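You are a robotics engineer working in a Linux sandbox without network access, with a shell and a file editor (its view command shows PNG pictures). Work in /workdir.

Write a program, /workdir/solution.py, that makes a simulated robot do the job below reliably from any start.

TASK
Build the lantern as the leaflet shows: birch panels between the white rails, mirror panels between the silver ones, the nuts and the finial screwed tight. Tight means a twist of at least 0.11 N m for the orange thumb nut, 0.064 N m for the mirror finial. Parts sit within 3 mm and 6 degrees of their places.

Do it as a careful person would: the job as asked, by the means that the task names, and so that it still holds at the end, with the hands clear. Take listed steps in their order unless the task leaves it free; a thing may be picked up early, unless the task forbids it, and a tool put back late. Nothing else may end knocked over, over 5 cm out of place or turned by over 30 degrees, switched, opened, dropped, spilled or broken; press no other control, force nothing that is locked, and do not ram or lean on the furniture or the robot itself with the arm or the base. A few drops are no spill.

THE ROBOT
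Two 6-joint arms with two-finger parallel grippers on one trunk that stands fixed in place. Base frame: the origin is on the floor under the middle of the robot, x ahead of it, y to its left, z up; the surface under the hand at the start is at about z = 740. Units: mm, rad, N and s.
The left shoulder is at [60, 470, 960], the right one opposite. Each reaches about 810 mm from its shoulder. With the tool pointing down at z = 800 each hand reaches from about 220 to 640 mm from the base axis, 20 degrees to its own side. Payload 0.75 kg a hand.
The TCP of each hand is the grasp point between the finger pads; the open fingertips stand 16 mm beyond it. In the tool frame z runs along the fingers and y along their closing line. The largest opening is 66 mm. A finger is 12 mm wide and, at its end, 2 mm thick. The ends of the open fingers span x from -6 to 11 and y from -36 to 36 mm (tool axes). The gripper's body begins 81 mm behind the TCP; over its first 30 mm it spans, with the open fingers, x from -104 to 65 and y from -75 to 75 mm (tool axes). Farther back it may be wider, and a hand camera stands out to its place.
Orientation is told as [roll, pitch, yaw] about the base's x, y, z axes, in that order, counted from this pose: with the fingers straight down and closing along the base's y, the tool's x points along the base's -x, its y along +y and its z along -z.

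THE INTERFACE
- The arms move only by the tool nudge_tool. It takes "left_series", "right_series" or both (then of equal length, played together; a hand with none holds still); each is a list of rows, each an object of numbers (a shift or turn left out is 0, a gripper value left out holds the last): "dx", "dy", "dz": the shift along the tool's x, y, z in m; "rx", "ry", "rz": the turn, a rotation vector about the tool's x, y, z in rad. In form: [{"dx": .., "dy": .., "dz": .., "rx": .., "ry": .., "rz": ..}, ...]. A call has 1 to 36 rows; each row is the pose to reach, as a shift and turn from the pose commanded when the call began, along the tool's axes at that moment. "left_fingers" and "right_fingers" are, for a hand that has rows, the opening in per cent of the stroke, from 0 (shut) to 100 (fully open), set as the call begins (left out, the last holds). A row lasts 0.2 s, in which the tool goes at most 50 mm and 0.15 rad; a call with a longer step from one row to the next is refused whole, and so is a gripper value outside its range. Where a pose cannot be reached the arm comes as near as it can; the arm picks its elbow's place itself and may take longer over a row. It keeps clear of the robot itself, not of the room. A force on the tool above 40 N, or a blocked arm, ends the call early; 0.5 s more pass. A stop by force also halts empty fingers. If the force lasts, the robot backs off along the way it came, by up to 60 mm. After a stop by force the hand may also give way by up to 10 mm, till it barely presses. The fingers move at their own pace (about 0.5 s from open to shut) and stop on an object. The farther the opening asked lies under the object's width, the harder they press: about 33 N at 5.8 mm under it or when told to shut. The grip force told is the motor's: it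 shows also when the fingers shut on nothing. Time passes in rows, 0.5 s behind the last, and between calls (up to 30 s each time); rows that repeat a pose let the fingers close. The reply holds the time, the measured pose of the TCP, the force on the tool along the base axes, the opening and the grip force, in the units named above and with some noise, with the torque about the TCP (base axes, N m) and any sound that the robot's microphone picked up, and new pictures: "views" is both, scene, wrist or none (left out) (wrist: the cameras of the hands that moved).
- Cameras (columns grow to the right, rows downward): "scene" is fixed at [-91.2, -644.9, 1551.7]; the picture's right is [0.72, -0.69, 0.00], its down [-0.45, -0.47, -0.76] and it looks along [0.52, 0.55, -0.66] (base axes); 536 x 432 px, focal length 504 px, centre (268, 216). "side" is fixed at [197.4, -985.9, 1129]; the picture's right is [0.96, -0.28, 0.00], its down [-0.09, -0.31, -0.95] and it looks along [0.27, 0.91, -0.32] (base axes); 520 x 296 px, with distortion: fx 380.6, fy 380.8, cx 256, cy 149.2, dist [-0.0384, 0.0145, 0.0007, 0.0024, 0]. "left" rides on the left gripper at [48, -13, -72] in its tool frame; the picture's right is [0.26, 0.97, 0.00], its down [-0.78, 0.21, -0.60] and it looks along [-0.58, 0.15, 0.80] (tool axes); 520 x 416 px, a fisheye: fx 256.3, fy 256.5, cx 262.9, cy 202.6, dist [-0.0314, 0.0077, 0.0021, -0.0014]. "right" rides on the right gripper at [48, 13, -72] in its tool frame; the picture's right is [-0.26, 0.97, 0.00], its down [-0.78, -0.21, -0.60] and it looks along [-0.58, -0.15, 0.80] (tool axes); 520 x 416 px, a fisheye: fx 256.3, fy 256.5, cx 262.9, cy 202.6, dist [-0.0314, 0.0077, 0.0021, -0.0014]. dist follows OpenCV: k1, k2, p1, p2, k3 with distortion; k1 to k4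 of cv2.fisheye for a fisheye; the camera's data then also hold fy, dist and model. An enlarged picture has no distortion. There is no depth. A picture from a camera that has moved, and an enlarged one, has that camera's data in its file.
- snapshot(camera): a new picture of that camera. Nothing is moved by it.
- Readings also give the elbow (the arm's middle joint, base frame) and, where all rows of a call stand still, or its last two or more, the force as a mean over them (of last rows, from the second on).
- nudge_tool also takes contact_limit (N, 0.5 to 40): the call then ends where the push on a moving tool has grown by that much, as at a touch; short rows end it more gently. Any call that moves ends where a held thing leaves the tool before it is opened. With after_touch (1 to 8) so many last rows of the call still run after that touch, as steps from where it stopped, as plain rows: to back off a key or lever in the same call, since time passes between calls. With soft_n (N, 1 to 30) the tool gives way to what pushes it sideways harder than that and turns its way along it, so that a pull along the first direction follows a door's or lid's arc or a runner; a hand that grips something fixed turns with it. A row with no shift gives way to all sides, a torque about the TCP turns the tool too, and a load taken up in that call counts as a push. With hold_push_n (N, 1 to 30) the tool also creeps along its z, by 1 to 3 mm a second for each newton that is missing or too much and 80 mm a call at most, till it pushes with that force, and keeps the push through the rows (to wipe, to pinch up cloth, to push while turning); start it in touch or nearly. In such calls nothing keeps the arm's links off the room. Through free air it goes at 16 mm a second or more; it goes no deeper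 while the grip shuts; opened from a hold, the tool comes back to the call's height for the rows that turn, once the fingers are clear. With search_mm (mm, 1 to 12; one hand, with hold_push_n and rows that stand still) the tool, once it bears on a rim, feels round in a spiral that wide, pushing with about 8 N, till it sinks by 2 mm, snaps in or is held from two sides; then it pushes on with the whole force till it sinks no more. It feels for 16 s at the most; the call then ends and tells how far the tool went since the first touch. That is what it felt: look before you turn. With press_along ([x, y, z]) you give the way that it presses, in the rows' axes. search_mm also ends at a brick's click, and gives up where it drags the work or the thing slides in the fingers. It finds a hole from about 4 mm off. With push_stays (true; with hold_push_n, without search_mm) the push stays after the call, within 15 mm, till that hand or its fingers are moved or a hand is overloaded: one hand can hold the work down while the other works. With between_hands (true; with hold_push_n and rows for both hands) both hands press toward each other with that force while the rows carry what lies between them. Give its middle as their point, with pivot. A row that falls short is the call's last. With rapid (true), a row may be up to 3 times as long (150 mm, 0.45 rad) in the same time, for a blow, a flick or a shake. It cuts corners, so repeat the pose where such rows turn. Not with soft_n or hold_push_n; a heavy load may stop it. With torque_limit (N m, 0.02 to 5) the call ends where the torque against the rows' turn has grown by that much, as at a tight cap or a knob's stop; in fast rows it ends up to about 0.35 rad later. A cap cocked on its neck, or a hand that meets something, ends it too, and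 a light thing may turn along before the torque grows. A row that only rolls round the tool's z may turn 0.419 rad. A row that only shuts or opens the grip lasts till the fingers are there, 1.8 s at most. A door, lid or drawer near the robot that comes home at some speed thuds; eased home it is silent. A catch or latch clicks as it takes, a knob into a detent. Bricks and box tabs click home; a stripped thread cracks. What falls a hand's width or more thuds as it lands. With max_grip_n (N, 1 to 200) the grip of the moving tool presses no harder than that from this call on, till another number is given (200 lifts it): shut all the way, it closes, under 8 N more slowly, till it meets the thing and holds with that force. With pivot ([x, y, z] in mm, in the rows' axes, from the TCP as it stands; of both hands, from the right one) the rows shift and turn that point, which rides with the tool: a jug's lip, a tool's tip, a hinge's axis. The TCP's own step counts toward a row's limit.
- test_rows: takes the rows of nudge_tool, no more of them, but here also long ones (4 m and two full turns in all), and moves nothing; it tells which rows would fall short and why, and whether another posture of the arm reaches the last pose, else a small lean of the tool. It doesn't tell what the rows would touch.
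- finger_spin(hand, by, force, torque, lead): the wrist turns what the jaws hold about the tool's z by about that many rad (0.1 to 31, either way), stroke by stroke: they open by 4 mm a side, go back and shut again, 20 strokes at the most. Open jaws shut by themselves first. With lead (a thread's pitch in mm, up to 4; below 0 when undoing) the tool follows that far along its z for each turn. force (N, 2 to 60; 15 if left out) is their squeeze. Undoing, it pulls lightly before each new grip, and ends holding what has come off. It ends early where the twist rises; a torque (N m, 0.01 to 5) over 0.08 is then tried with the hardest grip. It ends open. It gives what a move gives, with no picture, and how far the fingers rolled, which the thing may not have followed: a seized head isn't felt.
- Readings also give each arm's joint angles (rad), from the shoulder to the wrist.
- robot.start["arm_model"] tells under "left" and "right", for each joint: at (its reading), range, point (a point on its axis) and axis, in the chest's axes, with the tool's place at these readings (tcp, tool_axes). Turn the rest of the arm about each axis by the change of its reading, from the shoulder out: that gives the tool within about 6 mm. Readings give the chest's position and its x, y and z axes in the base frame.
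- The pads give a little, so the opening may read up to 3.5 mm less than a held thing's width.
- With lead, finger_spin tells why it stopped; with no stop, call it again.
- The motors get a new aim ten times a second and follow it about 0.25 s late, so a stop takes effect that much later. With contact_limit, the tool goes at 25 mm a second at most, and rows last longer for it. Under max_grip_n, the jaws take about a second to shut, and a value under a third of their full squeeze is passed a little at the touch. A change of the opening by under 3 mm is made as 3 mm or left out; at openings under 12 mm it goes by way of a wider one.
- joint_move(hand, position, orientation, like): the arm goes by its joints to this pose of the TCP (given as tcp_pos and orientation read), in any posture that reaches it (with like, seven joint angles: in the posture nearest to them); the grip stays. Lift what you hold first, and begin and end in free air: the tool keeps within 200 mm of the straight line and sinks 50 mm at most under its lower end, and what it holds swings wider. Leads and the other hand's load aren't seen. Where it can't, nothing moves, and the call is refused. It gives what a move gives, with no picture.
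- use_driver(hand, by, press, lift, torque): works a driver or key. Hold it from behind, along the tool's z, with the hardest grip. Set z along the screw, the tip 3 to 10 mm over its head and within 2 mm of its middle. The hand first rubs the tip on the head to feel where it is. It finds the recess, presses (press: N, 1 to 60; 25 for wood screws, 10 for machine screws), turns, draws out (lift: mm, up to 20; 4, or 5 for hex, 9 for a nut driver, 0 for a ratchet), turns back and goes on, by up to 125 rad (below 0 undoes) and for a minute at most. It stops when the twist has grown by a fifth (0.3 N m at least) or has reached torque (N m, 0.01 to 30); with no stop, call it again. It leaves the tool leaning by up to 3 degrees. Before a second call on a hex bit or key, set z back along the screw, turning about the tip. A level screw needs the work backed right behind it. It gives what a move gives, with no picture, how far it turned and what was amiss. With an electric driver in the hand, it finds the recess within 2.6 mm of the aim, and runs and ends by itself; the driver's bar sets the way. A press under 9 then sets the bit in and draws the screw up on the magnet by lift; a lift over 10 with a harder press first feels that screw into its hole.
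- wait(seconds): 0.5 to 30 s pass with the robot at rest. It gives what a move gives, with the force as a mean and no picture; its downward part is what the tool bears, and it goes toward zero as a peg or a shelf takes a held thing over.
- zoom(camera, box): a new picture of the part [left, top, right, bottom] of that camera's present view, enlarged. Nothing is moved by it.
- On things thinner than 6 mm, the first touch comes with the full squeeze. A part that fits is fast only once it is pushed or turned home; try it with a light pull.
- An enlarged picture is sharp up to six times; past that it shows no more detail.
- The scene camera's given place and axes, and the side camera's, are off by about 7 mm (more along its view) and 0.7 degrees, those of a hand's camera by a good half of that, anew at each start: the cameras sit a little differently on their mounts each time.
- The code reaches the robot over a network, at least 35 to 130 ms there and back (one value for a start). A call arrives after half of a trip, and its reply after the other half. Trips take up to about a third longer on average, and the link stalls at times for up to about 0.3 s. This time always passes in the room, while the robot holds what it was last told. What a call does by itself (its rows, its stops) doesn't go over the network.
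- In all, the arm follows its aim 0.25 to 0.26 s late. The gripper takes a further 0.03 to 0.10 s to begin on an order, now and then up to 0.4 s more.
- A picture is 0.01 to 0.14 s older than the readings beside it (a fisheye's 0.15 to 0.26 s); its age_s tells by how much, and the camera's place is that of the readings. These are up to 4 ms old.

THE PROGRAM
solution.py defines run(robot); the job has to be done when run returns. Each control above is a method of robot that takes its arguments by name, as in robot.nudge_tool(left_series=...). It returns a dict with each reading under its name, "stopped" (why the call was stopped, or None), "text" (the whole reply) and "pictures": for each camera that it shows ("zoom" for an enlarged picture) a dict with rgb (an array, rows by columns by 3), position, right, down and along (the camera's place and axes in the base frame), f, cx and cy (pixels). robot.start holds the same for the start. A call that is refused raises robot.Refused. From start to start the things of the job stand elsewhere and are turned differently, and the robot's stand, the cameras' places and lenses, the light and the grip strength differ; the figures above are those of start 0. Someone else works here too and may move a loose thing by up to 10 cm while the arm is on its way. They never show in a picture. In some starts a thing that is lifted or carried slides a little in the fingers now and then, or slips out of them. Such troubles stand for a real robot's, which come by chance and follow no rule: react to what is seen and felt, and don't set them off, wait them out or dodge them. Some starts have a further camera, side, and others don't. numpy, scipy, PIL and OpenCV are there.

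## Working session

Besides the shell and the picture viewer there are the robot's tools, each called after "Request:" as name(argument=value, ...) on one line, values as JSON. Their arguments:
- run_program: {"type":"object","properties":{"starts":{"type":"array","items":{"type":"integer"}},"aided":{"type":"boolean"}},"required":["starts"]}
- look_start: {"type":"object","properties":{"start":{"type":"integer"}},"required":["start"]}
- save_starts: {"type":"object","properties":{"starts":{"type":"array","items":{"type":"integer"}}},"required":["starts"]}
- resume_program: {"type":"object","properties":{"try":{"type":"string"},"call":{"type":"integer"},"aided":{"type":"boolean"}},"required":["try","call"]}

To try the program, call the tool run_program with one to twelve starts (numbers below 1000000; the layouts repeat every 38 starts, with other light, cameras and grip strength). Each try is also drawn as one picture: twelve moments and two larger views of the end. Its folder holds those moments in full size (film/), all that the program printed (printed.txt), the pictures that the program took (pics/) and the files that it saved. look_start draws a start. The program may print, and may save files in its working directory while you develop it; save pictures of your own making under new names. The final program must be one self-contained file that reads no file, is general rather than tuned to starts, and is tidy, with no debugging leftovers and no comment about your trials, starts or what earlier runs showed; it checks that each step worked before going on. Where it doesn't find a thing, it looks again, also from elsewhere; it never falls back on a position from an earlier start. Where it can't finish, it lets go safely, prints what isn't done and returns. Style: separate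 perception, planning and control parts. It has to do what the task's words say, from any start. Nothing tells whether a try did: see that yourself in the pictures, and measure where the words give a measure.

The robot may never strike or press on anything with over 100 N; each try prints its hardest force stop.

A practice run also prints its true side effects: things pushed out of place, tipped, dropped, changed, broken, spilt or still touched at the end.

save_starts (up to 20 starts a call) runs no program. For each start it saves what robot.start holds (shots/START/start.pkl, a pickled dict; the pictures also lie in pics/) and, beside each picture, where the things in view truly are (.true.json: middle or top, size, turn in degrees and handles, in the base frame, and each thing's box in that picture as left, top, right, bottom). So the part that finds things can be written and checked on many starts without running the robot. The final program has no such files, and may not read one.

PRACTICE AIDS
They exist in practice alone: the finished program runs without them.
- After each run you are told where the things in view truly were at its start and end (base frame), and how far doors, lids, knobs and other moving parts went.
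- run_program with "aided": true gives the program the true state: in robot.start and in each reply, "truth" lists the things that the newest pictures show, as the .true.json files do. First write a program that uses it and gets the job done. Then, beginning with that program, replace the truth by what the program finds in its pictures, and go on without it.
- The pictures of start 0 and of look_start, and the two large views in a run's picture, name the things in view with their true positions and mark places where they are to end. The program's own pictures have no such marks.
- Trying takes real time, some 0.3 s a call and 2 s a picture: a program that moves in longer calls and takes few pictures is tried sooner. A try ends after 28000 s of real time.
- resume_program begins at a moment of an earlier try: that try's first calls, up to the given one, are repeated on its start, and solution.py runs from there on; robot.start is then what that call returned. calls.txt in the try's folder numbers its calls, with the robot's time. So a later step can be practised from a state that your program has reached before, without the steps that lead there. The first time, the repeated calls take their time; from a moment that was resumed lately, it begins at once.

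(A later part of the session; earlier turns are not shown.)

Request:
run_program(starts=[0,38,76,114])

```text
start 0: the program ran to its end; ended at 47 s after 57 calls; force stops 0; side effects: none; picture: runs/008_start0/film.png
truly, at the start (base frame, mm): battery candle middle [299.0, -51.0, 787.0], turned 45.0 degrees; silver post middle [315.0, 135.0, 797.0], turned -90.0 degrees; birch panel middle [470.0, 145.0, 797.0], turned -90.0 degrees; silver post middle [315.0, 215.0, 797.0], turned -90.0 degrees; mirror panel middle [555.0, 185.0, 797.0], turned -90.0 degrees; silver post middle [315.0, 295.0, 797.0], turned -90.0 degrees; birch panel middle [470.0, 235.0, 797.0], turned -90.0 degrees; silver post middle [375.0, 175.0, 797.0], turned -90.0 degrees; mirror panel middle [555.0, 275.0, 797.0], turned -90.0 degrees; silver post middle [375.0, 255.0, 797.0], turned -90.0 degrees; birch panel middle [470.0, 325.0, 797.0], turned -90.0 degrees; silver post middle [375.0, 335.0, 797.0], turned -90.0 degrees; mirror panel middle [555.0, 365.0, 797.0], turned -90.0 degrees; top frame middle [461.0, -408.0, 754.0], turned 102.0 degrees; lantern roof middle [504.0, -227.0, 774.0], turned -132.0 degrees; orange thumb nut middle [315.0, -255.0, 760.0], turned -90.0 degrees
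truly, at the end (base frame, mm): battery candle middle [299.0, -51.0, 787.0], turned 45.0 degrees; silver post middle [315.0, 135.0, 797.0], turned -90.0 degrees; birch panel middle [470.0, 145.0, 797.0], turned -90.0 degrees; silver post middle [315.0, 215.0, 797.0], turned -90.0 degrees; mirror panel middle [555.0, 185.0, 797.0], turned -90.0 degrees; silver post middle [315.0, 295.0, 797.0], turned -90.0 degrees; birch panel middle [470.0, 235.0, 797.0], turned -90.0 degrees; silver post middle [375.0, 175.0, 797.0], turned -90.0 degrees; mirror panel middle [555.0, 275.0, 797.0], turned -90.0 degrees; silver post middle [375.0, 255.0, 797.0], turned -90.0 degrees; birch panel middle [470.0, 325.0, 797.0], turned -90.0 degrees; silver post middle [375.0, 335.0, 797.0], turned -90.0 degrees; mirror panel middle [555.0, 365.0, 797.0], turned -90.0 degrees; top frame middle [461.0, -408.0, 754.0], turned 102.0 degrees; lantern roof middle [504.0, -227.0, 774.0], turned -132.0 degrees; orange thumb nut middle [315.0, -255.0, 760.0], turned -90.0 degrees

start 38: the program ran to its end; ended at 49 s after 57 calls; force stops 0; side effects: none; picture: runs/008_start38/film.png
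truly, at the start (base frame, mm): battery candle middle [299.0, -51.0, 787.0], turned 45.0 degrees; silver post middle [315.0, 135.0, 797.0], turned -90.0 degrees; birch panel middle [470.0, 145.0, 797.0], turned -90.0 degrees; silver post middle [315.0, 215.0, 797.0], turned -90.0 degrees; mirror panel middle [555.0, 185.0, 797.0], turned -90.0 degrees; silver post middle [315.0, 295.0, 797.0], turned -90.0 degrees; birch panel middle [470.0, 235.0, 797.0], turned -90.0 degrees; silver post middle [375.0, 175.0, 797.0], turned -90.0 degrees; mirror panel middle [555.0, 275.0, 797.0], turned -90.0 degrees; silver post middle [375.0, 255.0, 797.0], turned -90.0 degrees; birch panel middle [470.0, 325.0, 797.0], turned -90.0 degrees; silver post middle [375.0, 335.0, 797.0], turned -90.0 degrees; mirror panel middle [555.0, 365.0, 797.0], turned -90.0 degrees; top frame middle [461.0, -408.0, 754.0], turned 103.0 degrees; lantern roof middle [504.0, -227.0, 774.0], turned -132.0 degrees; orange thumb nut middle [315.0, -255.0, 760.0], turned -90.0 degrees
truly, at the end (base frame, mm): battery candle middle [299.0, -51.0, 787.0], turned 45.0 degrees; silver post middle [315.0, 135.0, 797.0], turned -90.0 degrees; birch panel middle [470.0, 145.0, 797.0], turned -90.0 degrees; silver post middle [315.0, 215.0, 797.0], turned -90.0 degrees; mirror panel middle [555.0, 185.0, 797.0], turned -90.0 degrees; silver post middle [315.0, 295.0, 797.0], turned -90.0 degrees; birch panel middle [470.0, 235.0, 797.0], turned -90.0 degrees; silver post middle [375.0, 175.0, 797.0], turned -90.0 degrees; mirror panel middle [555.0, 275.0, 797.0], turned -90.0 degrees; silver post middle [375.0, 255.0, 797.0], turned -90.0 degrees; birch panel middle [470.0, 325.0, 797.0], turned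 -90.0 degrees; silver post middle [375.0, 335.0, 797.0], turned -90.0 degrees; mirror panel middle [555.0, 365.0, 797.0], turned -90.0 degrees; top frame middle [461.0, -408.0, 754.0], turned 103.0 degrees; lantern roof middle [504.0, -227.0, 774.0], turned -132.0 degrees; orange thumb nut middle [315.0, -255.0, 760.0], turned -90.0 degrees

start 76: the program ran to its end; ended at 49 s after 57 calls; force stops 0; side effects: none; picture: runs/008_start76/film.png
truly, at the start (base frame, mm): battery candle middle [299.0, -51.0, 787.0], turned 45.0 degrees; silver post middle [315.0, 135.0, 797.0], turned -90.0 degrees; birch panel middle [470.0, 145.0, 797.0], turned -90.0 degrees; silver post middle [315.0, 215.0, 797.0], turned -90.0 degrees; mirror panel middle [555.0, 185.0, 797.0], turned -90.0 degrees; silver post middle [315.0, 295.0, 797.0], turned -90.0 degrees; birch panel middle [470.0, 235.0, 797.0], turned -90.0 degrees; silver post middle [375.0, 175.0, 797.0], turned -90.0 degrees; mirror panel middle [555.0, 275.0, 797.0], turned -90.0 degrees; silver post middle [375.0, 255.0, 797.0], turned -90.0 degrees; birch panel middle [470.0, 325.0, 797.0], turned -90.0 degrees; silver post middle [375.0, 335.0, 797.0], turned -90.0 degrees; mirror panel middle [555.0, 365.0, 797.0], turned -90.0 degrees; top frame middle [461.0, -408.0, 754.0], turned 102.0 degrees; lantern roof middle [504.0, -227.0, 774.0], turned -132.0 degrees; orange thumb nut middle [315.0, -255.0, 760.0], turned -90.0 degrees
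truly, at the end (base frame, mm): battery candle middle [299.0, -51.0, 787.0], turned 45.0 degrees; silver post middle [315.0, 135.0, 797.0], turned -90.0 degrees; birch panel middle [470.0, 145.0, 797.0], turned -90.0 degrees; silver post middle [315.0, 215.0, 797.0], turned -90.0 degrees; mirror panel middle [555.0, 185.0, 797.0], turned -90.0 degrees; silver post middle [315.0, 295.0, 797.0], turned -90.0 degrees; birch panel middle [470.0, 235.0, 797.0], turned -90.0 degrees; silver post middle [375.0, 175.0, 797.0], turned -90.0 degrees; mirror panel middle [555.0, 275.0, 797.0], turned -90.0 degrees; silver post middle [375.0, 255.0, 797.0], turned -90.0 degrees; birch panel middle [470.0, 325.0, 797.0], turned -90.0 degrees; silver post middle [375.0, 335.0, 797.0], turned -90.0 degrees; mirror panel middle [555.0, 365.0, 797.0], turned -90.0 degrees; top frame middle [461.0, -408.0, 754.0], turned 102.0 degrees; lantern roof middle [504.0, -227.0, 774.0], turned -132.0 degrees; orange thumb nut middle [315.0, -255.0, 760.0], turned -90.0 degrees

start 114: the program ran to its end; ended at 53 s after 49 calls; force stops 0; side effects: none; picture: runs/008_start114/film.png
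truly, at the start (base frame, mm): battery candle middle [299.0, -51.0, 787.0], turned 45.0 degrees; silver post middle [315.0, 135.0, 797.0], turned -90.0 degrees; birch panel middle [470.0, 145.0, 797.0], turned -90.0 degrees; silver post middle [315.0, 215.0, 797.0], turned -90.0 degrees; mirror panel middle [555.0, 185.0, 797.0], turned -90.0 degrees; silver post middle [315.0, 295.0, 797.0], turned -90.0 degrees; birch panel middle [470.0, 235.0, 797.0], turned -90.0 degrees; silver post middle [375.0, 175.0, 797.0], turned -90.0 degrees; mirror panel middle [555.0, 275.0, 797.0], turned -90.0 degrees; silver post middle [375.0, 255.0, 797.0], turned -90.0 degrees; birch panel middle [470.0, 325.0, 797.0], turned -90.0 degrees; silver post middle [375.0, 335.0, 797.0], turned -90.0 degrees; mirror panel middle [555.0, 365.0, 797.0], turned -90.0 degrees; top frame middle [461.0, -408.0, 754.0], turned 102.0 degrees; lantern roof middle [504.0, -227.0, 774.0], turned -132.0 degrees; orange thumb nut middle [315.0, -255.0, 760.0], turned -90.0 degrees
truly, at the end (base frame, mm): battery candle middle [299.0, -51.0, 787.0], turned 45.0 degrees; silver post middle [315.0, 135.0, 797.0], turned -90.0 degrees; birch panel middle [470.0, 145.0, 797.0], turned -90.0 degrees; silver post middle [315.0, 215.0, 797.0], turned -90.0 degrees; mirror panel middle [555.0, 185.0, 797.0], turned -90.0 degrees; silver post middle [315.0, 295.0, 797.0], turned -90.0 degrees; birch panel middle [470.0, 235.0, 797.0], turned -90.0 degrees; silver post middle [375.0, 175.0, 797.0], turned -90.0 degrees; mirror panel middle [555.0, 275.0, 797.0], turned -90.0 degrees; silver post middle [375.0, 255.0, 797.0], turned -90.0 degrees; birch panel middle [470.0, 325.0, 797.0], turned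 -90.0 degrees; silver post middle [375.0, 335.0, 797.0], turned -90.0 degrees; mirror panel middle [555.0, 365.0, 797.0], turned -90.0 degrees; top frame middle [461.0, -408.0, 754.0], turned 102.0 degrees; lantern roof middle [504.0, -227.0, 774.0], turned -132.0 degrees; orange thumb nut middle [315.0, -255.0, 760.0], turned -90.0 degrees
```

```bash
cd /workdir; for s in 0 38 76 114; do cut -c12- runs/008_start$s/log.txt | sed 's/  */ /g' | awk 'NR<20 || (NR>25 && NR<45)' | cut -c1-100; done
```

```text
 j4 1 [-0.98 6.85 12.7 -7.61 5.13 5.27] [ 8.24 -2.98 5.6 ] [11.87 21.49 -2.63]
 j4 2 [-0.98 6.85 12.7 -9.61 5.13 5.27] [ 8.14 -3.23 5.6 ] [13.06 20.98 -4.16]
 j4 3 [ 1.02 6.98 12.43 -11.36 4.75 7.18] [ 8.14 -2.3 5.51] [12.41 20.23 -4.84]
 j4 4 [-0.47 7.18 12.45 9.62 1.97 -8.6 ] [ 8.59 -0.46 5.69] [ 0.18 23.06 -3.42]
 j4 5 [-0.46 7.31 12.18 7.96 1.64 -8.7 ] [ 8.38 -0.62 5.71] [ 1. 22.2 -4.77]
 j4 6 [-0.42 7.24 12.16 5.93 1.1 -8.8 ] [ 8.14 -0.82 5.68] [ 1.95 21.11 -6.43]
 j4 7 [-0.5 7.33 12.08 3.91 1.04 -8.81] [ 8.01 -1.11 5.71] [ 3.19 20.55 -7.93]
 j4 8 [-0.67 7.42 12.12 1.91 1.12 -8.38] [ 7.95 -1.47 5.77] [ 4.58 20.22 -8.94]
 j4 9 [-0.67 7.42 12.12 -0.09 1.12 -8.38] [ 7.84 -1.72 5.77] [ 5.77 19.72 -10.46]
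 j4 10 [ -0.66 8.55 10.87 13.33 5.42 -13.55] [ 9.17 -0.41 6.05] [-0.44 26.9 -5.21]
 j4 11 [ -0.85 8.5 10.52 10.92 5.12 -13.15] [ 8.79 -0.77 5.98] [ 0.92 25.61 -6.49]
 j4 12 [-0.85 8.64 10.56 3.73 4.92 0.53] [ 8.46 -1.62 6.06] [ 5.28 23.79 1.63]
 j4 13 [-0.79 8.69 10.36 1.91 4.74 0.49] [ 8.27 -1.8 6.05] [ 6.22 23.02 0.19]
 j4 14 [-0.85 8.82 10.3 -1.26 4.71 2.32] [ 8.11 -2.22 6.11] [ 8.16 22.24 -0.39]
 j4 15 [-0.77 8.81 10.32 -3.26 4.66 2.1 ] [ 8.01 -2.42 6.11] [ 9.27 21.71 -2.18]
 j4 16 [-0.44 8.89 10.27 -7.52 4.22 4.82] [ 7.75 -2.73 6.12] [11.38 20.28 -2.94]
 j4 17 [ -1.14 8.91 10.05 12.66 -0.3 -10.58] [ 7.75 -0.38 6.13] [-1.77 20.9 -2.21]
 j4 18 [ -1.32 9.04 10.03 10.86 -0.81 -10.75] [ 7.58 -0.68 6.21] [-0.72 20.07 -3.64]
 j4 19 [ -1.74 9.16 10.12 9.22 -0.68 -10.87] [ 7.54 -1.14 6.3 ] [ 0.67 19.92 -4.76]
 j46 1 [-2.11 10.01 10.44 0.23 1.51 2.34] [ 8. -2.27 6.76] [ 6.89 20.93 1.1 ]
 j46 2 [-2.11 10.01 10.44 -1.77 1.51 4.34] [ 7.9 -2.51 6.76] [ 8.06 20.43 1.57]
 j46 3 [ -2.47 10.35 10.11 11.93 1.36 -11.78] [ 8.48 -1.06 6.87] [ 0.11 23.67 -3.66]
 j46 4 [-2.64 10.36 10.19 9.76 2.04 -9.67] [ 8.51 -1.48 6.9 ] [ 1.8 23.83 -3.11]
 j46 5 [-2.85 10.44 9.83 7.74 2.78 -7.25] [ 8.4 -1.86 6.88] [ 3.36 23.72 -2.07]
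 j46 6 [-2.77 10.33 9.78 6.1 2.61 -5.34] [ 8.23 -2. 6.82] [ 4.16 23.01 -1.43]
 j46 7 [-2.83 10.88 8.69 3.77 3.29 -3.29] [ 7.96 -2.29 6.89] [ 5.71 22.55 -1.05]
 j46 8 [-2.83 10.88 8.69 1.77 3.29 -1.29] [ 7.86 -2.53 6.89] [ 6.88 22.06 -0.57]
 j46 9 [-2.83 10.88 8.69 -0.23 3.29 0.71] [ 7.76 -2.77 6.89] [ 8.06 21.58 -0.1 ]
 j46 10 [ -2.89 10.64 9.03 12.53 5.5 -12.81] [ 8.83 -1.47 6.82] [ 1.28 26.78 -3.7 ]
 j46 11 [ -2.97 10.52 8.44 10.96 6.91 -12.26] [ 8.71 -1.76 6.66] [ 2.6 27.02 -4.2 ]
 j46 12 [ -2.97 10.52 8.44 8.96 6.91 -10.26] [ 8.61 -2. 6.66] [ 3.78 26.55 -3.72]
 j46 13 [-2.97 10.52 8.44 6.96 6.91 -8.26] [ 8.52 -2.24 6.66] [ 4.96 26.08 -3.25]
 j46 14 [-2.73 10.5 8.48 4.89 6.72 -4.9 ] [ 8.43 -2.35 6.65] [ 5.96 25.47 -1.62]
 j46 15 [-2.74 10.59 8.55 2.89 6.7 -2.9 ] [ 8.39 -2.6 6.71] [ 7.17 25.14 -1.16]
 j46 16 [-2.82 10.67 8.47 0.87 6.64 -0.91] [ 8.27 -2.88 6.74] [ 8.41 24.61 -0.65]
 j46 17 [ -3.76 10.83 8.52 13.01 1.63 -14.78] [ 7.85 -1.6 6.88] [ 0.03 22.81 -4.51]
 j46 18 [ -3.76 10.91 8.58 11.01 1.61 -12.78] [ 7.81 -1.85 6.93] [ 1.25 22.48 -4.04]
 j46 19 [ -3.86 10.93 8.72 9. 1.63 -10.79] [ 7.77 -2.16 6.97] [ 2.55 22.18 -3.55]
 z 1 [-0.05 9.07 -7.11 9.49 15.28 -9.05] [3.42 0.29 2.97] [ 0.84 18.33 -2.02]
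 z 2 [-0.16 8.8 -6.98 9.89 14.97 -9.55] [3.33 0.29 2.87] [ 0.55 18. -2.11]
 z 3 [ -0.59 8.98 -8.65 10.25 16.48 -10.18] [2.93 0.1 2.67] [ 0.92 18. -1.99]
 z 4 [ -0.59 9.28 -2.87 10.56 13.15 -10.7 ] [ 4.9 -0.07 3.87] [ 0.89 20.86 -3.06]
 z 5 [ -0.61 9.06 -3.15 10.97 14.2 -11.2 ] [ 4.92 -0.09 3.71] [ 0.96 21.44 -3.16]
 z 6 [-0.33 9.45 -2.72 8.49 11.58 -7.17] [ 4.66 -0.07 3.96] [ 1.43 19.21 -1.31]
 z 7 [-0.33 9.3 -2.85 8.91 11.13 -7.66] [4.5 0.02 3.87] [ 0.96 18.64 -1.43]
 z 8 [-0.26 9.44 -4.19 9.37 12.75 -8.2 ] [4.3 0.09 3.68] [ 1. 19.09 -1.49]
 z 9 [-0.56 9.53 -4.58 9.29 12.63 -6.89] [ 4.11 -0.05 3.67] [ 1.19 18.64 0. ]
 z 10 [-0.4 9.75 -5.95 9.75 14.07 -7.86] [3.9 0.08 3.51] [ 1.11 18.98 -0.56]
 z 11 [-0.13 10.36 -4.83 8.39 12.46 -5.97] [4.27 0.09 3.99] [ 1.5 18.84 -0.11]
 z 12 [-0.5 9.83 0.48 7.02 9.77 -4.48] [ 5.76 -0.48 4.71] [ 2.66 20.59 -0.08]
 z 13 [-0.42 10.01 -0.94 7.47 11.77 -4.27] [ 5.61 -0.44 4.53] [ 2.86 21.35 0.59]
 z 14 [-0.29 10.08 -2.09 6. 11.76 -2.8 ] [ 5.09 -0.44 4.35] [ 3.37 19.95 0.98]
 z 15 [ 0.2 10.19 -3.54 6.23 13.37 -3.42] [ 4.87 -0.16 4.11] [ 3.2 20.23 0.41]
 z 16 [ 0.81 10.05 -3.74 6.77 14.38 -3.82] [5.01 0.17 3.96] [ 2.77 21.02 0.1 ]
 z 17 [ 0.77 10.16 -5.22 7.22 15.19 -4.4 ] [4.58 0.25 3.75] [ 2.54 20.55 0.09]
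 z 18 [ 0.3 10.29 -3.65 8.08 13.02 -6.33] [4.9 0.13 4.12] [ 1.94 20.36 -1.08]
 z 19 [ 0.52 10.24 -3.22 8.12 12.63 -5.37] [5.02 0.25 4.16] [ 1.72 20.39 -0.27]
 all 1 [ 3.14 10.35 5.95 -6.41 4.11 7.91] [ 6.94 -0. 5.81] [ 6.89 18.11 -1.27]
 all 2 [ 2.31 9.36 6.67 -9.81 0.95 8.75] [ 6.04 -0.66 5.53] [ 8.21 13.99 -2.48]
 all 3 [ 1.54 7.9 7.66 -10.1 2.06 9.18] [ 6.04 -1.27 5.07] [ 9.34 14.39 -1.71]
 all 4 [ 2.57 6.85 6.49 -11.31 2.86 12.48] [ 5.37 -0.81 4.31] [ 9.11 12.75 0.32]
 all 5 [2.46 6.27 5.73 1.3 1.46 1.9 ] [5.23 0.79 3.9 ] [ 0.9 13.45 -0.29]
 all 6 [1.52 4.97 6.11 0.51 0.4 1.02] [4.59 0.26 3.42] [ 1.44 11.3 -1.05]
 all 7 [ 2.45 4.61 4.52 -3.47 1.08 3.22] [3.82 0.38 2.9 ] [ 2.9 9.11 -2.25]
 all 8 [ 3.35 6.11 4.25 -8.04 0.17 6.06] [3.92 0.39 3.52] [ 4.88 8.35 -3.67]
 all 9 [ 2.29 5.31 6.56 -3.65 -0.34 7.01] [4.62 0.17 3.63] [ 3.31 10.36 1.14]
 all 10 [ 4.01 7.86 5.64 -9.67 5.74 9.44] [ 6.11 -0.08 4.55] [ 8.51 16.04 -2.39]
 all 11 [ 2.45 7.23 4.94 -0.51 5.08 -0.76] [5.76 0.27 4.22] [ 3.64 16.44 -4.37]
 all 12 [ 1.82 7.66 3.73 3.44 5.09 -3.14] [5.51 0.47 4.23] [ 1.59 16.67 -3.21]
 all 13 [ 2.7 6.83 2.77 -1.81 4.01 1.17] [4.46 0.52 3.62] [ 3.19 12.66 -3.26]
 all 14 [ 1.61 5.98 2.01 -0.92 3.13 0.19] [3.59 0.18 3.14] [ 2.71 10.43 -2.62]
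 all 15 [ 1.26 5.13 5.71 -2.2 0.94 4.29] [ 4.34 -0.3 3.45] [ 3.62 10.77 0.37]
 all 16 [ 1.9 3.99 12.02 -5.49 -5.85 7.91] [ 5.28 -0.33 4.07] [3.69 8.7 0.38]
 all 17 [ 3.35 5.55 12.17 -11.64 -0.36 11.33] [ 6.72 -0.79 4.74] [ 9.03 13.82 -2.09]
 all 18 [ 2.65 5.68 10.22 -11.15 3.23 10.34] [ 6.52 -1.26 4.48] [10.32 15.38 -1.98]
 all 19 [ 1.8 5.41 8.64 -12.21 2.05 11.18] [ 5.37 -1.6 4.1 ] [10.61 12.14 -1.13]
 j5 1 [-2.08 7.33 12.97 1.9 -5.8 -1.76] [ 6.87 -1.61 5.98] [ 2.94 14.48 -1.72]
 j5 2 [-2.02 7.04 12.85 1.73 -1.03 -1.92] [ 7.58 -1.96 5.81] [ 4.78 18.44 -2.01]
 j5 3 [-1.83 7.08 12.3 1.75 -1.69 -1.91] [ 7.25 -1.75 5.73] [ 4.25 17.36 -2.04]
 j5 4 [-1.84 7.79 11.81 1.93 -3.28 -1.85] [ 7. -1.58 5.99] [ 3.58 16.16 -1.87]
 j5 5 [-2. 7.89 11.94 1.55 1.49 -1.98] [ 7.91 -2.1 6.06] [ 5.85 20.66 -2.24]
 j5 6 [-1.91 7.96 11.88 1.56 -0.55 -1.97] [ 7.54 -1.87 6.09] [ 4.97 18.79 -2.27]
 j5 7 [-1.89 8.54 10.83 1.8 -1.63 -1.95] [ 7.1 -1.68 6.19] [ 4.28 17.43 -2.02]
 j5 8 [-1.89 8.54 10.83 1.8 -3.63 -1.95] [ 6.72 -1.52 6.2 ] [ 3.5 15.59 -2.03]
 j5 9 [-1.87 8.67 10.41 1.79 2.33 -1.95] [ 7.67 -1.94 6.17] [ 5.76 20.78 -2.02]
 j5 10 [-1.87 8.67 10.41 1.79 0.33 -1.95] [ 7.29 -1.78 6.19] [ 4.98 18.94 -2.02]
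 j5 11 [-1.46 8.66 10.4 1.55 -1.58 -1.79] [ 6.96 -1.42 6.17] [ 4.06 17.15 -2.32]
 j5 12 [-0.95 8.87 10.15 0.22 3.4 -1.45] [ 7.82 -1.67 6.18] [ 6.42 21.38 -3.33]
 j5 13 [-0.95 8.87 10.15 0.22 1.4 -1.45] [ 7.44 -1.51 6.19] [ 5.64 19.54 -3.33]
 j5 14 [-0.95 8.87 10.15 0.22 -0.6 -1.45] [ 7.06 -1.35 6.21] [ 4.85 17.71 -3.33]
 j5 15 [-1.2 8.92 10.18 1.58 -2.62 -1.87] [ 6.75 -1.16 6.27] [ 3.44 16.26 -2.58]
 j5 16 [-1.56 9.12 10.39 0.04 0.86 -1.25] [ 7.41 -1.84 6.42] [ 6.13 19.42 -2.94]
 j5 17 [-1.57 9.21 10.46 0.04 -1.16 -1.24] [ 7.08 -1.68 6.49] [ 5.37 17.71 -2.95]
 j5 18 [-1.36 9.22 10.64 -0.12 -3.13 -1.62] [ 6.8 -1.44 6.53] [ 4.58 16.05 -3.62]
 j5 19 [-1.52 9.25 10.28 0.17 1.67 -3.25] [ 7.52 -1.84 6.47] [ 6.32 20.21 -4.88]
 j235 1 [-1.04 8.44 26.68 -0.36 -5.95 2.25] [13.13 -2.4 8.87] [ 6.91 28.14 -2.14]
 j235 2 [-0.93 8.88 26.81 -0.46 -7.83 1.98] [13. -2.22 9.12] [ 6.28 26.95 -2.64]
 j235 3 [-1.32 7.86 26.49 -0.38 -9.83 2.1 ] [12.08 -2.21 8.64] [ 5.43 23.81 -2.03]
 j235 4 [ -1.29 7.58 27.08 -0.35 -11.38 2.06] [11.94 -2.11 8.63] [ 4.86 22.68 -2.12]
 j235 5 [ -1.1 6.69 28.36 -0.55 -12.43 2.01] [11.98 -2.02 8.45] [ 4.51 22.06 -2.51]
 j235 6 [ -1.21 6.26 29.45 1.27 -14.4 -0.3 ] [12. -1.79 8.47] [ 2.91 21.33 -3.42]
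 j235 7 [-1.68 5.31 26.11 8.46 -5.23 -6.55] [12.22 -1.64 7.43] [ 1.6 27.4 -3.27]
 j235 8 [-1.24 4.8 21.08 -1.37 -0.4 5.37] [10.32 -2.53 6.26] [ 7.78 24.04 1.53]
 j235 9 [-1.32 4.09 22.94 -1.39 -2.43 5.35] [10.47 -2.55 6.29] [ 7.32 23.26 1.38]
 j235 10 [-1.21 3.82 23.66 -1.35 -3.95 5.32] [10.41 -2.41 6.31] [ 6.72 22.32 1.25]
 j235 11 [-1.15 3.17 25.21 -1.36 -5.34 5.32] [10.58 -2.37 6.3 ] [ 6.35 21.91 1.07]
 j235 12 [-1.23 2.47 27.06 -1.38 -7.38 5.3 ] [10.73 -2.39 6.33] [ 5.89 21.13 0.92]
 j235 13 [-1.3 3.05 27.38 -1.38 -8.97 5.26] [10.75 -2.34 6.69] [ 5.54 20.52 0.8 ]
 j235 14 [ -1.47 2.33 29.2 -1.51 -11.18 5.43] [10.83 -2.4 6.71] [ 5.13 19.5 0.82]
 j235 15 [-1.36 3.48 26.37 -1.74 -9.17 5.18] [10.39 -2.32 6.73] [ 5.6 19.67 0.55]
 j235 16 [ -1.35 2.85 28.16 -1.75 -11.25 5.18] [10.54 -2.27 6.78] [ 5.04 18.87 0.37]
 j235 17 [ -1.16 2.55 28.9 -1.34 -12.97 5.07] [10.46 -2.03 6.79] [ 4.09 17.84 0.38]
 j235 18 [-1.01 5.38 21.24 -1.4 0.43 3.17] [10.66 -2.47 6.66] [ 8.17 25.48 -1. ]
 j235 19 [-0.86 4.91 22.32 -1.37 -0.67 3.17] [10.77 -2.37 6.65] [ 7.77 25.1 -1.18]
 j6 1 [-1.46 7.62 13.35 5.8 1.44 -8.3 ] [ 8.74 -1.44 6.11] [ 3.19 22.83 -5.72]
 j6 2 [ -1.46 8.46 12.22 5.79 1.68 -10.31] [ 8.6 -1.4 6.31] [ 3.24 22.76 -7.7 ]
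 j6 3 [-1.34 8.6 12.1 5.67 1.44 -9.63] [ 8.56 -1.34 6.35] [ 3.18 22.53 -7.2 ]
 j6 4 [ -1.33 8.52 12.03 5.66 1.46 -11.64] [ 8.5 -1.35 6.29] [ 3.18 22.4 -9.19]
 j6 5 [-1.11 8.22 11.89 1.58 1.59 2.24] [ 8.17 -1.72 6.12] [ 5.51 21.04 1.43]
 j6 6 [-1.11 8.13 11.82 1.58 1.61 0.23] [ 8.11 -1.73 6.07] [ 5.5 20.91 -0.56]
 j6 7 [-1.01 8.2 11.76 1.59 1.56 -1.75] [ 8.11 -1.68 6.08] [ 5.42 20.88 -2.59]
 j6 8 [-0.56 8.13 11.74 -0.01 1.6 -1.46] [ 8.06 -1.63 6.02] [ 6.04 20.46 -3.82]
 j6 9 [-0.54 8.81 10.53 0.03 1.99 -3.49] [ 7.85 -1.58 6.12] [ 6.04 20.3 -5.76]
 j6 10 [-0.67 9.14 8.81 5.92 8.86 -7.45] [ 8.78 -1.4 5.94] [ 5.2 26.76 -4.9 ]
 j6 11 [-0.81 9.12 8.98 5.92 5.08 -9.42] [ 8.13 -1.2 5.99] [ 3.83 23.44 -6.79]
 j6 12 [ -0.89 9.21 8.9 5.9 5.02 -11.43] [ 8.1 -1.25 6.02] [ 3.9 23.37 -8.77]
 j6 13 [-0.68 9.24 8.95 3.94 4.89 -1.6 ] [ 8.03 -1.37 6.03] [ 5. 22.8 -0.6]
 j6 14 [-0.76 9.24 8.8 3.92 4.85 -3.62] [ 7.95 -1.42 6.01] [ 5.04 22.61 -2.57]
 j6 15 [-0.76 9.33 8.87 3.92 4.83 -5.61] [ 8. -1.44 6.06] [ 5.09 22.73 -4.58]
 j6 16 [-0.76 9.33 8.87 3.92 4.83 -7.61] [ 8. -1.46 6.06] [ 5.11 22.73 -6.58]
 j6 17 [-0.79 10.2 8.47 3.95 2.91 -9.67] [ 7.78 -1.32 6.41] [ 4.47 21.44 -8.65]
 j6 18 [ -0.89 10.22 8.61 3.94 2.93 -11.68] [ 7.83 -1.4 6.45] [ 4.62 21.59 -10.63]
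 j6 19 [-0.92 10.34 8.5 1.67 2.07 0.38] [ 7.55 -1.62 6.5 ] [ 5.74 20.16 -0.31]
 j146hold 1 [ 0.72 10.71 8.48 -5.13 2.73 3.15] [ 7.69 -1.27 6.57] [ 8.04 19.73 -3.92]
 j146hold 2 [-0.06 10.88 8.47 -3.14 2.65 1.15] [ 7.74 -1.47 6.69] [ 7.49 20.23 -3.93]
 j146hold 3 [-0.77 11.05 8.61 -1.13 2.61 -0.84] [ 7.88 -1.63 6.83] [ 6.91 20.93 -3.98]
 j146hold 4 [-1.66 11.21 8.8 -0.47 2.81 -0.76] [ 7.98 -2.08 6.99] [ 7.39 21.53 -2.89]
 j146hold 5 [-2.51 10.95 10.18 1.48 1.53 -2.72] [ 8.25 -2.32 7.17] [ 6.65 21.85 -2.98]
 j146hold 6 [-3.05 11.1 10.31 3.26 1.94 -3.23] [ 8.47 -2.45 7.29] [ 6.27 22.91 -1.84]
 j146hold 7 [-3.63 11.85 9.88 5.06 1.88 -5.59] [ 8.57 -2.53 7.6 ] [ 5.72 23.58 -2.51]
 j146hold 8 [-4. 11.94 9.86 5.71 1.84 -7.14] [ 8.58 -2.65 7.66] [ 5.62 23.74 -3.35]
 j146hold 9 [-1.82 11.54 9.75 6.22 1.51 -7.54] [ 8.61 -1.34 7.32] [ 3.42 23.28 -4.7 ]
 j146hold 10 [-2.5 12.22 8.54 8.25 1.89 -9.58] [ 8.43 -1.42 7.46] [ 2.78 23.58 -4.67]
 j146hold 11 [ -2.94 12.21 8.44 9.83 1.86 -10.12] [ 8.42 -1.47 7.46] [ 2.19 23.83 -3.73]
 j146hold 12 [ -3.55 12.28 8.38 11.84 1.82 -12.1 ] [ 8.45 -1.56 7.52] [ 1.47 24.27 -3.79]
 j146hold 13 [-1.42 12.45 8.65 10.67 2.02 -9.99] [ 8.86 -0.55 7.51] [ 0.75 24.78 -4.03]
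 j146hold 14 [ -2.12 12.45 8.65 12.67 2.02 -11.99] [ 8.89 -0.71 7.56] [ 0.13 25.25 -4.06]
 j146hold 15 [-2.33 13.02 8.58 3.3 -2.28 -4.18] [ 7.76 -1.55 7.85] [ 4.08 19.31 -3.48]
 j146hold 16 [-0.98 12.53 9.68 4.1 -0.76 -5.47] [ 8.54 -0.91 7.72] [ 3.37 21.61 -5.13]
 j146hold 17 [-1.7 12.58 9.83 5.3 -0.53 -5.96] [ 8.65 -1.19 7.81] [ 3.39 22.28 -4.3 ]
 END cpu 1.30 wall 85.35
```

```bash
cd /workdir; ls; wc -l src/*.py dev/*.py; cat build.sh
```

```text
build.sh
bundle.py
cam.py
dev
fb2.py
fb3.py
fing.py
fing2.py
fitbase.py
kin1.py
mont.py
pics
rd.py
runs
shots
show.py
solution.py
src
start0
sysid.py
t1.py
t2.py
t3.py
tmp
  161 src/a_geometry.py
  107 src/b_robot.py
   53 src/c_edges.py
   57 src/d_kit.py
  187 src/e_vision.py
  100 src/f_calibration.py
   87 src/g_finding.py
  136 src/h_world.py
  150 src/k_control.py
  106 src/l_arm.py
   97 src/m_start.py
  105 dev/base.py
   31 dev/e1.py
   39 dev/e2.py
   41 dev/e3.py
   16 dev/e4.py
   47 dev/e5.py
   19 dev/e6.py
   65 dev/harness.py
   26 dev/lib.py
   68 dev/vis.py
 1698 total
#!/bin/bash
cd /workdir; cat src/[a-z]_*.py dev/harness.py dev/$1.py > solution.py; python3 -m pyflakes solution.py 2>/dev/null | head; python3 -c "exec(open('solution.py').read())"
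```

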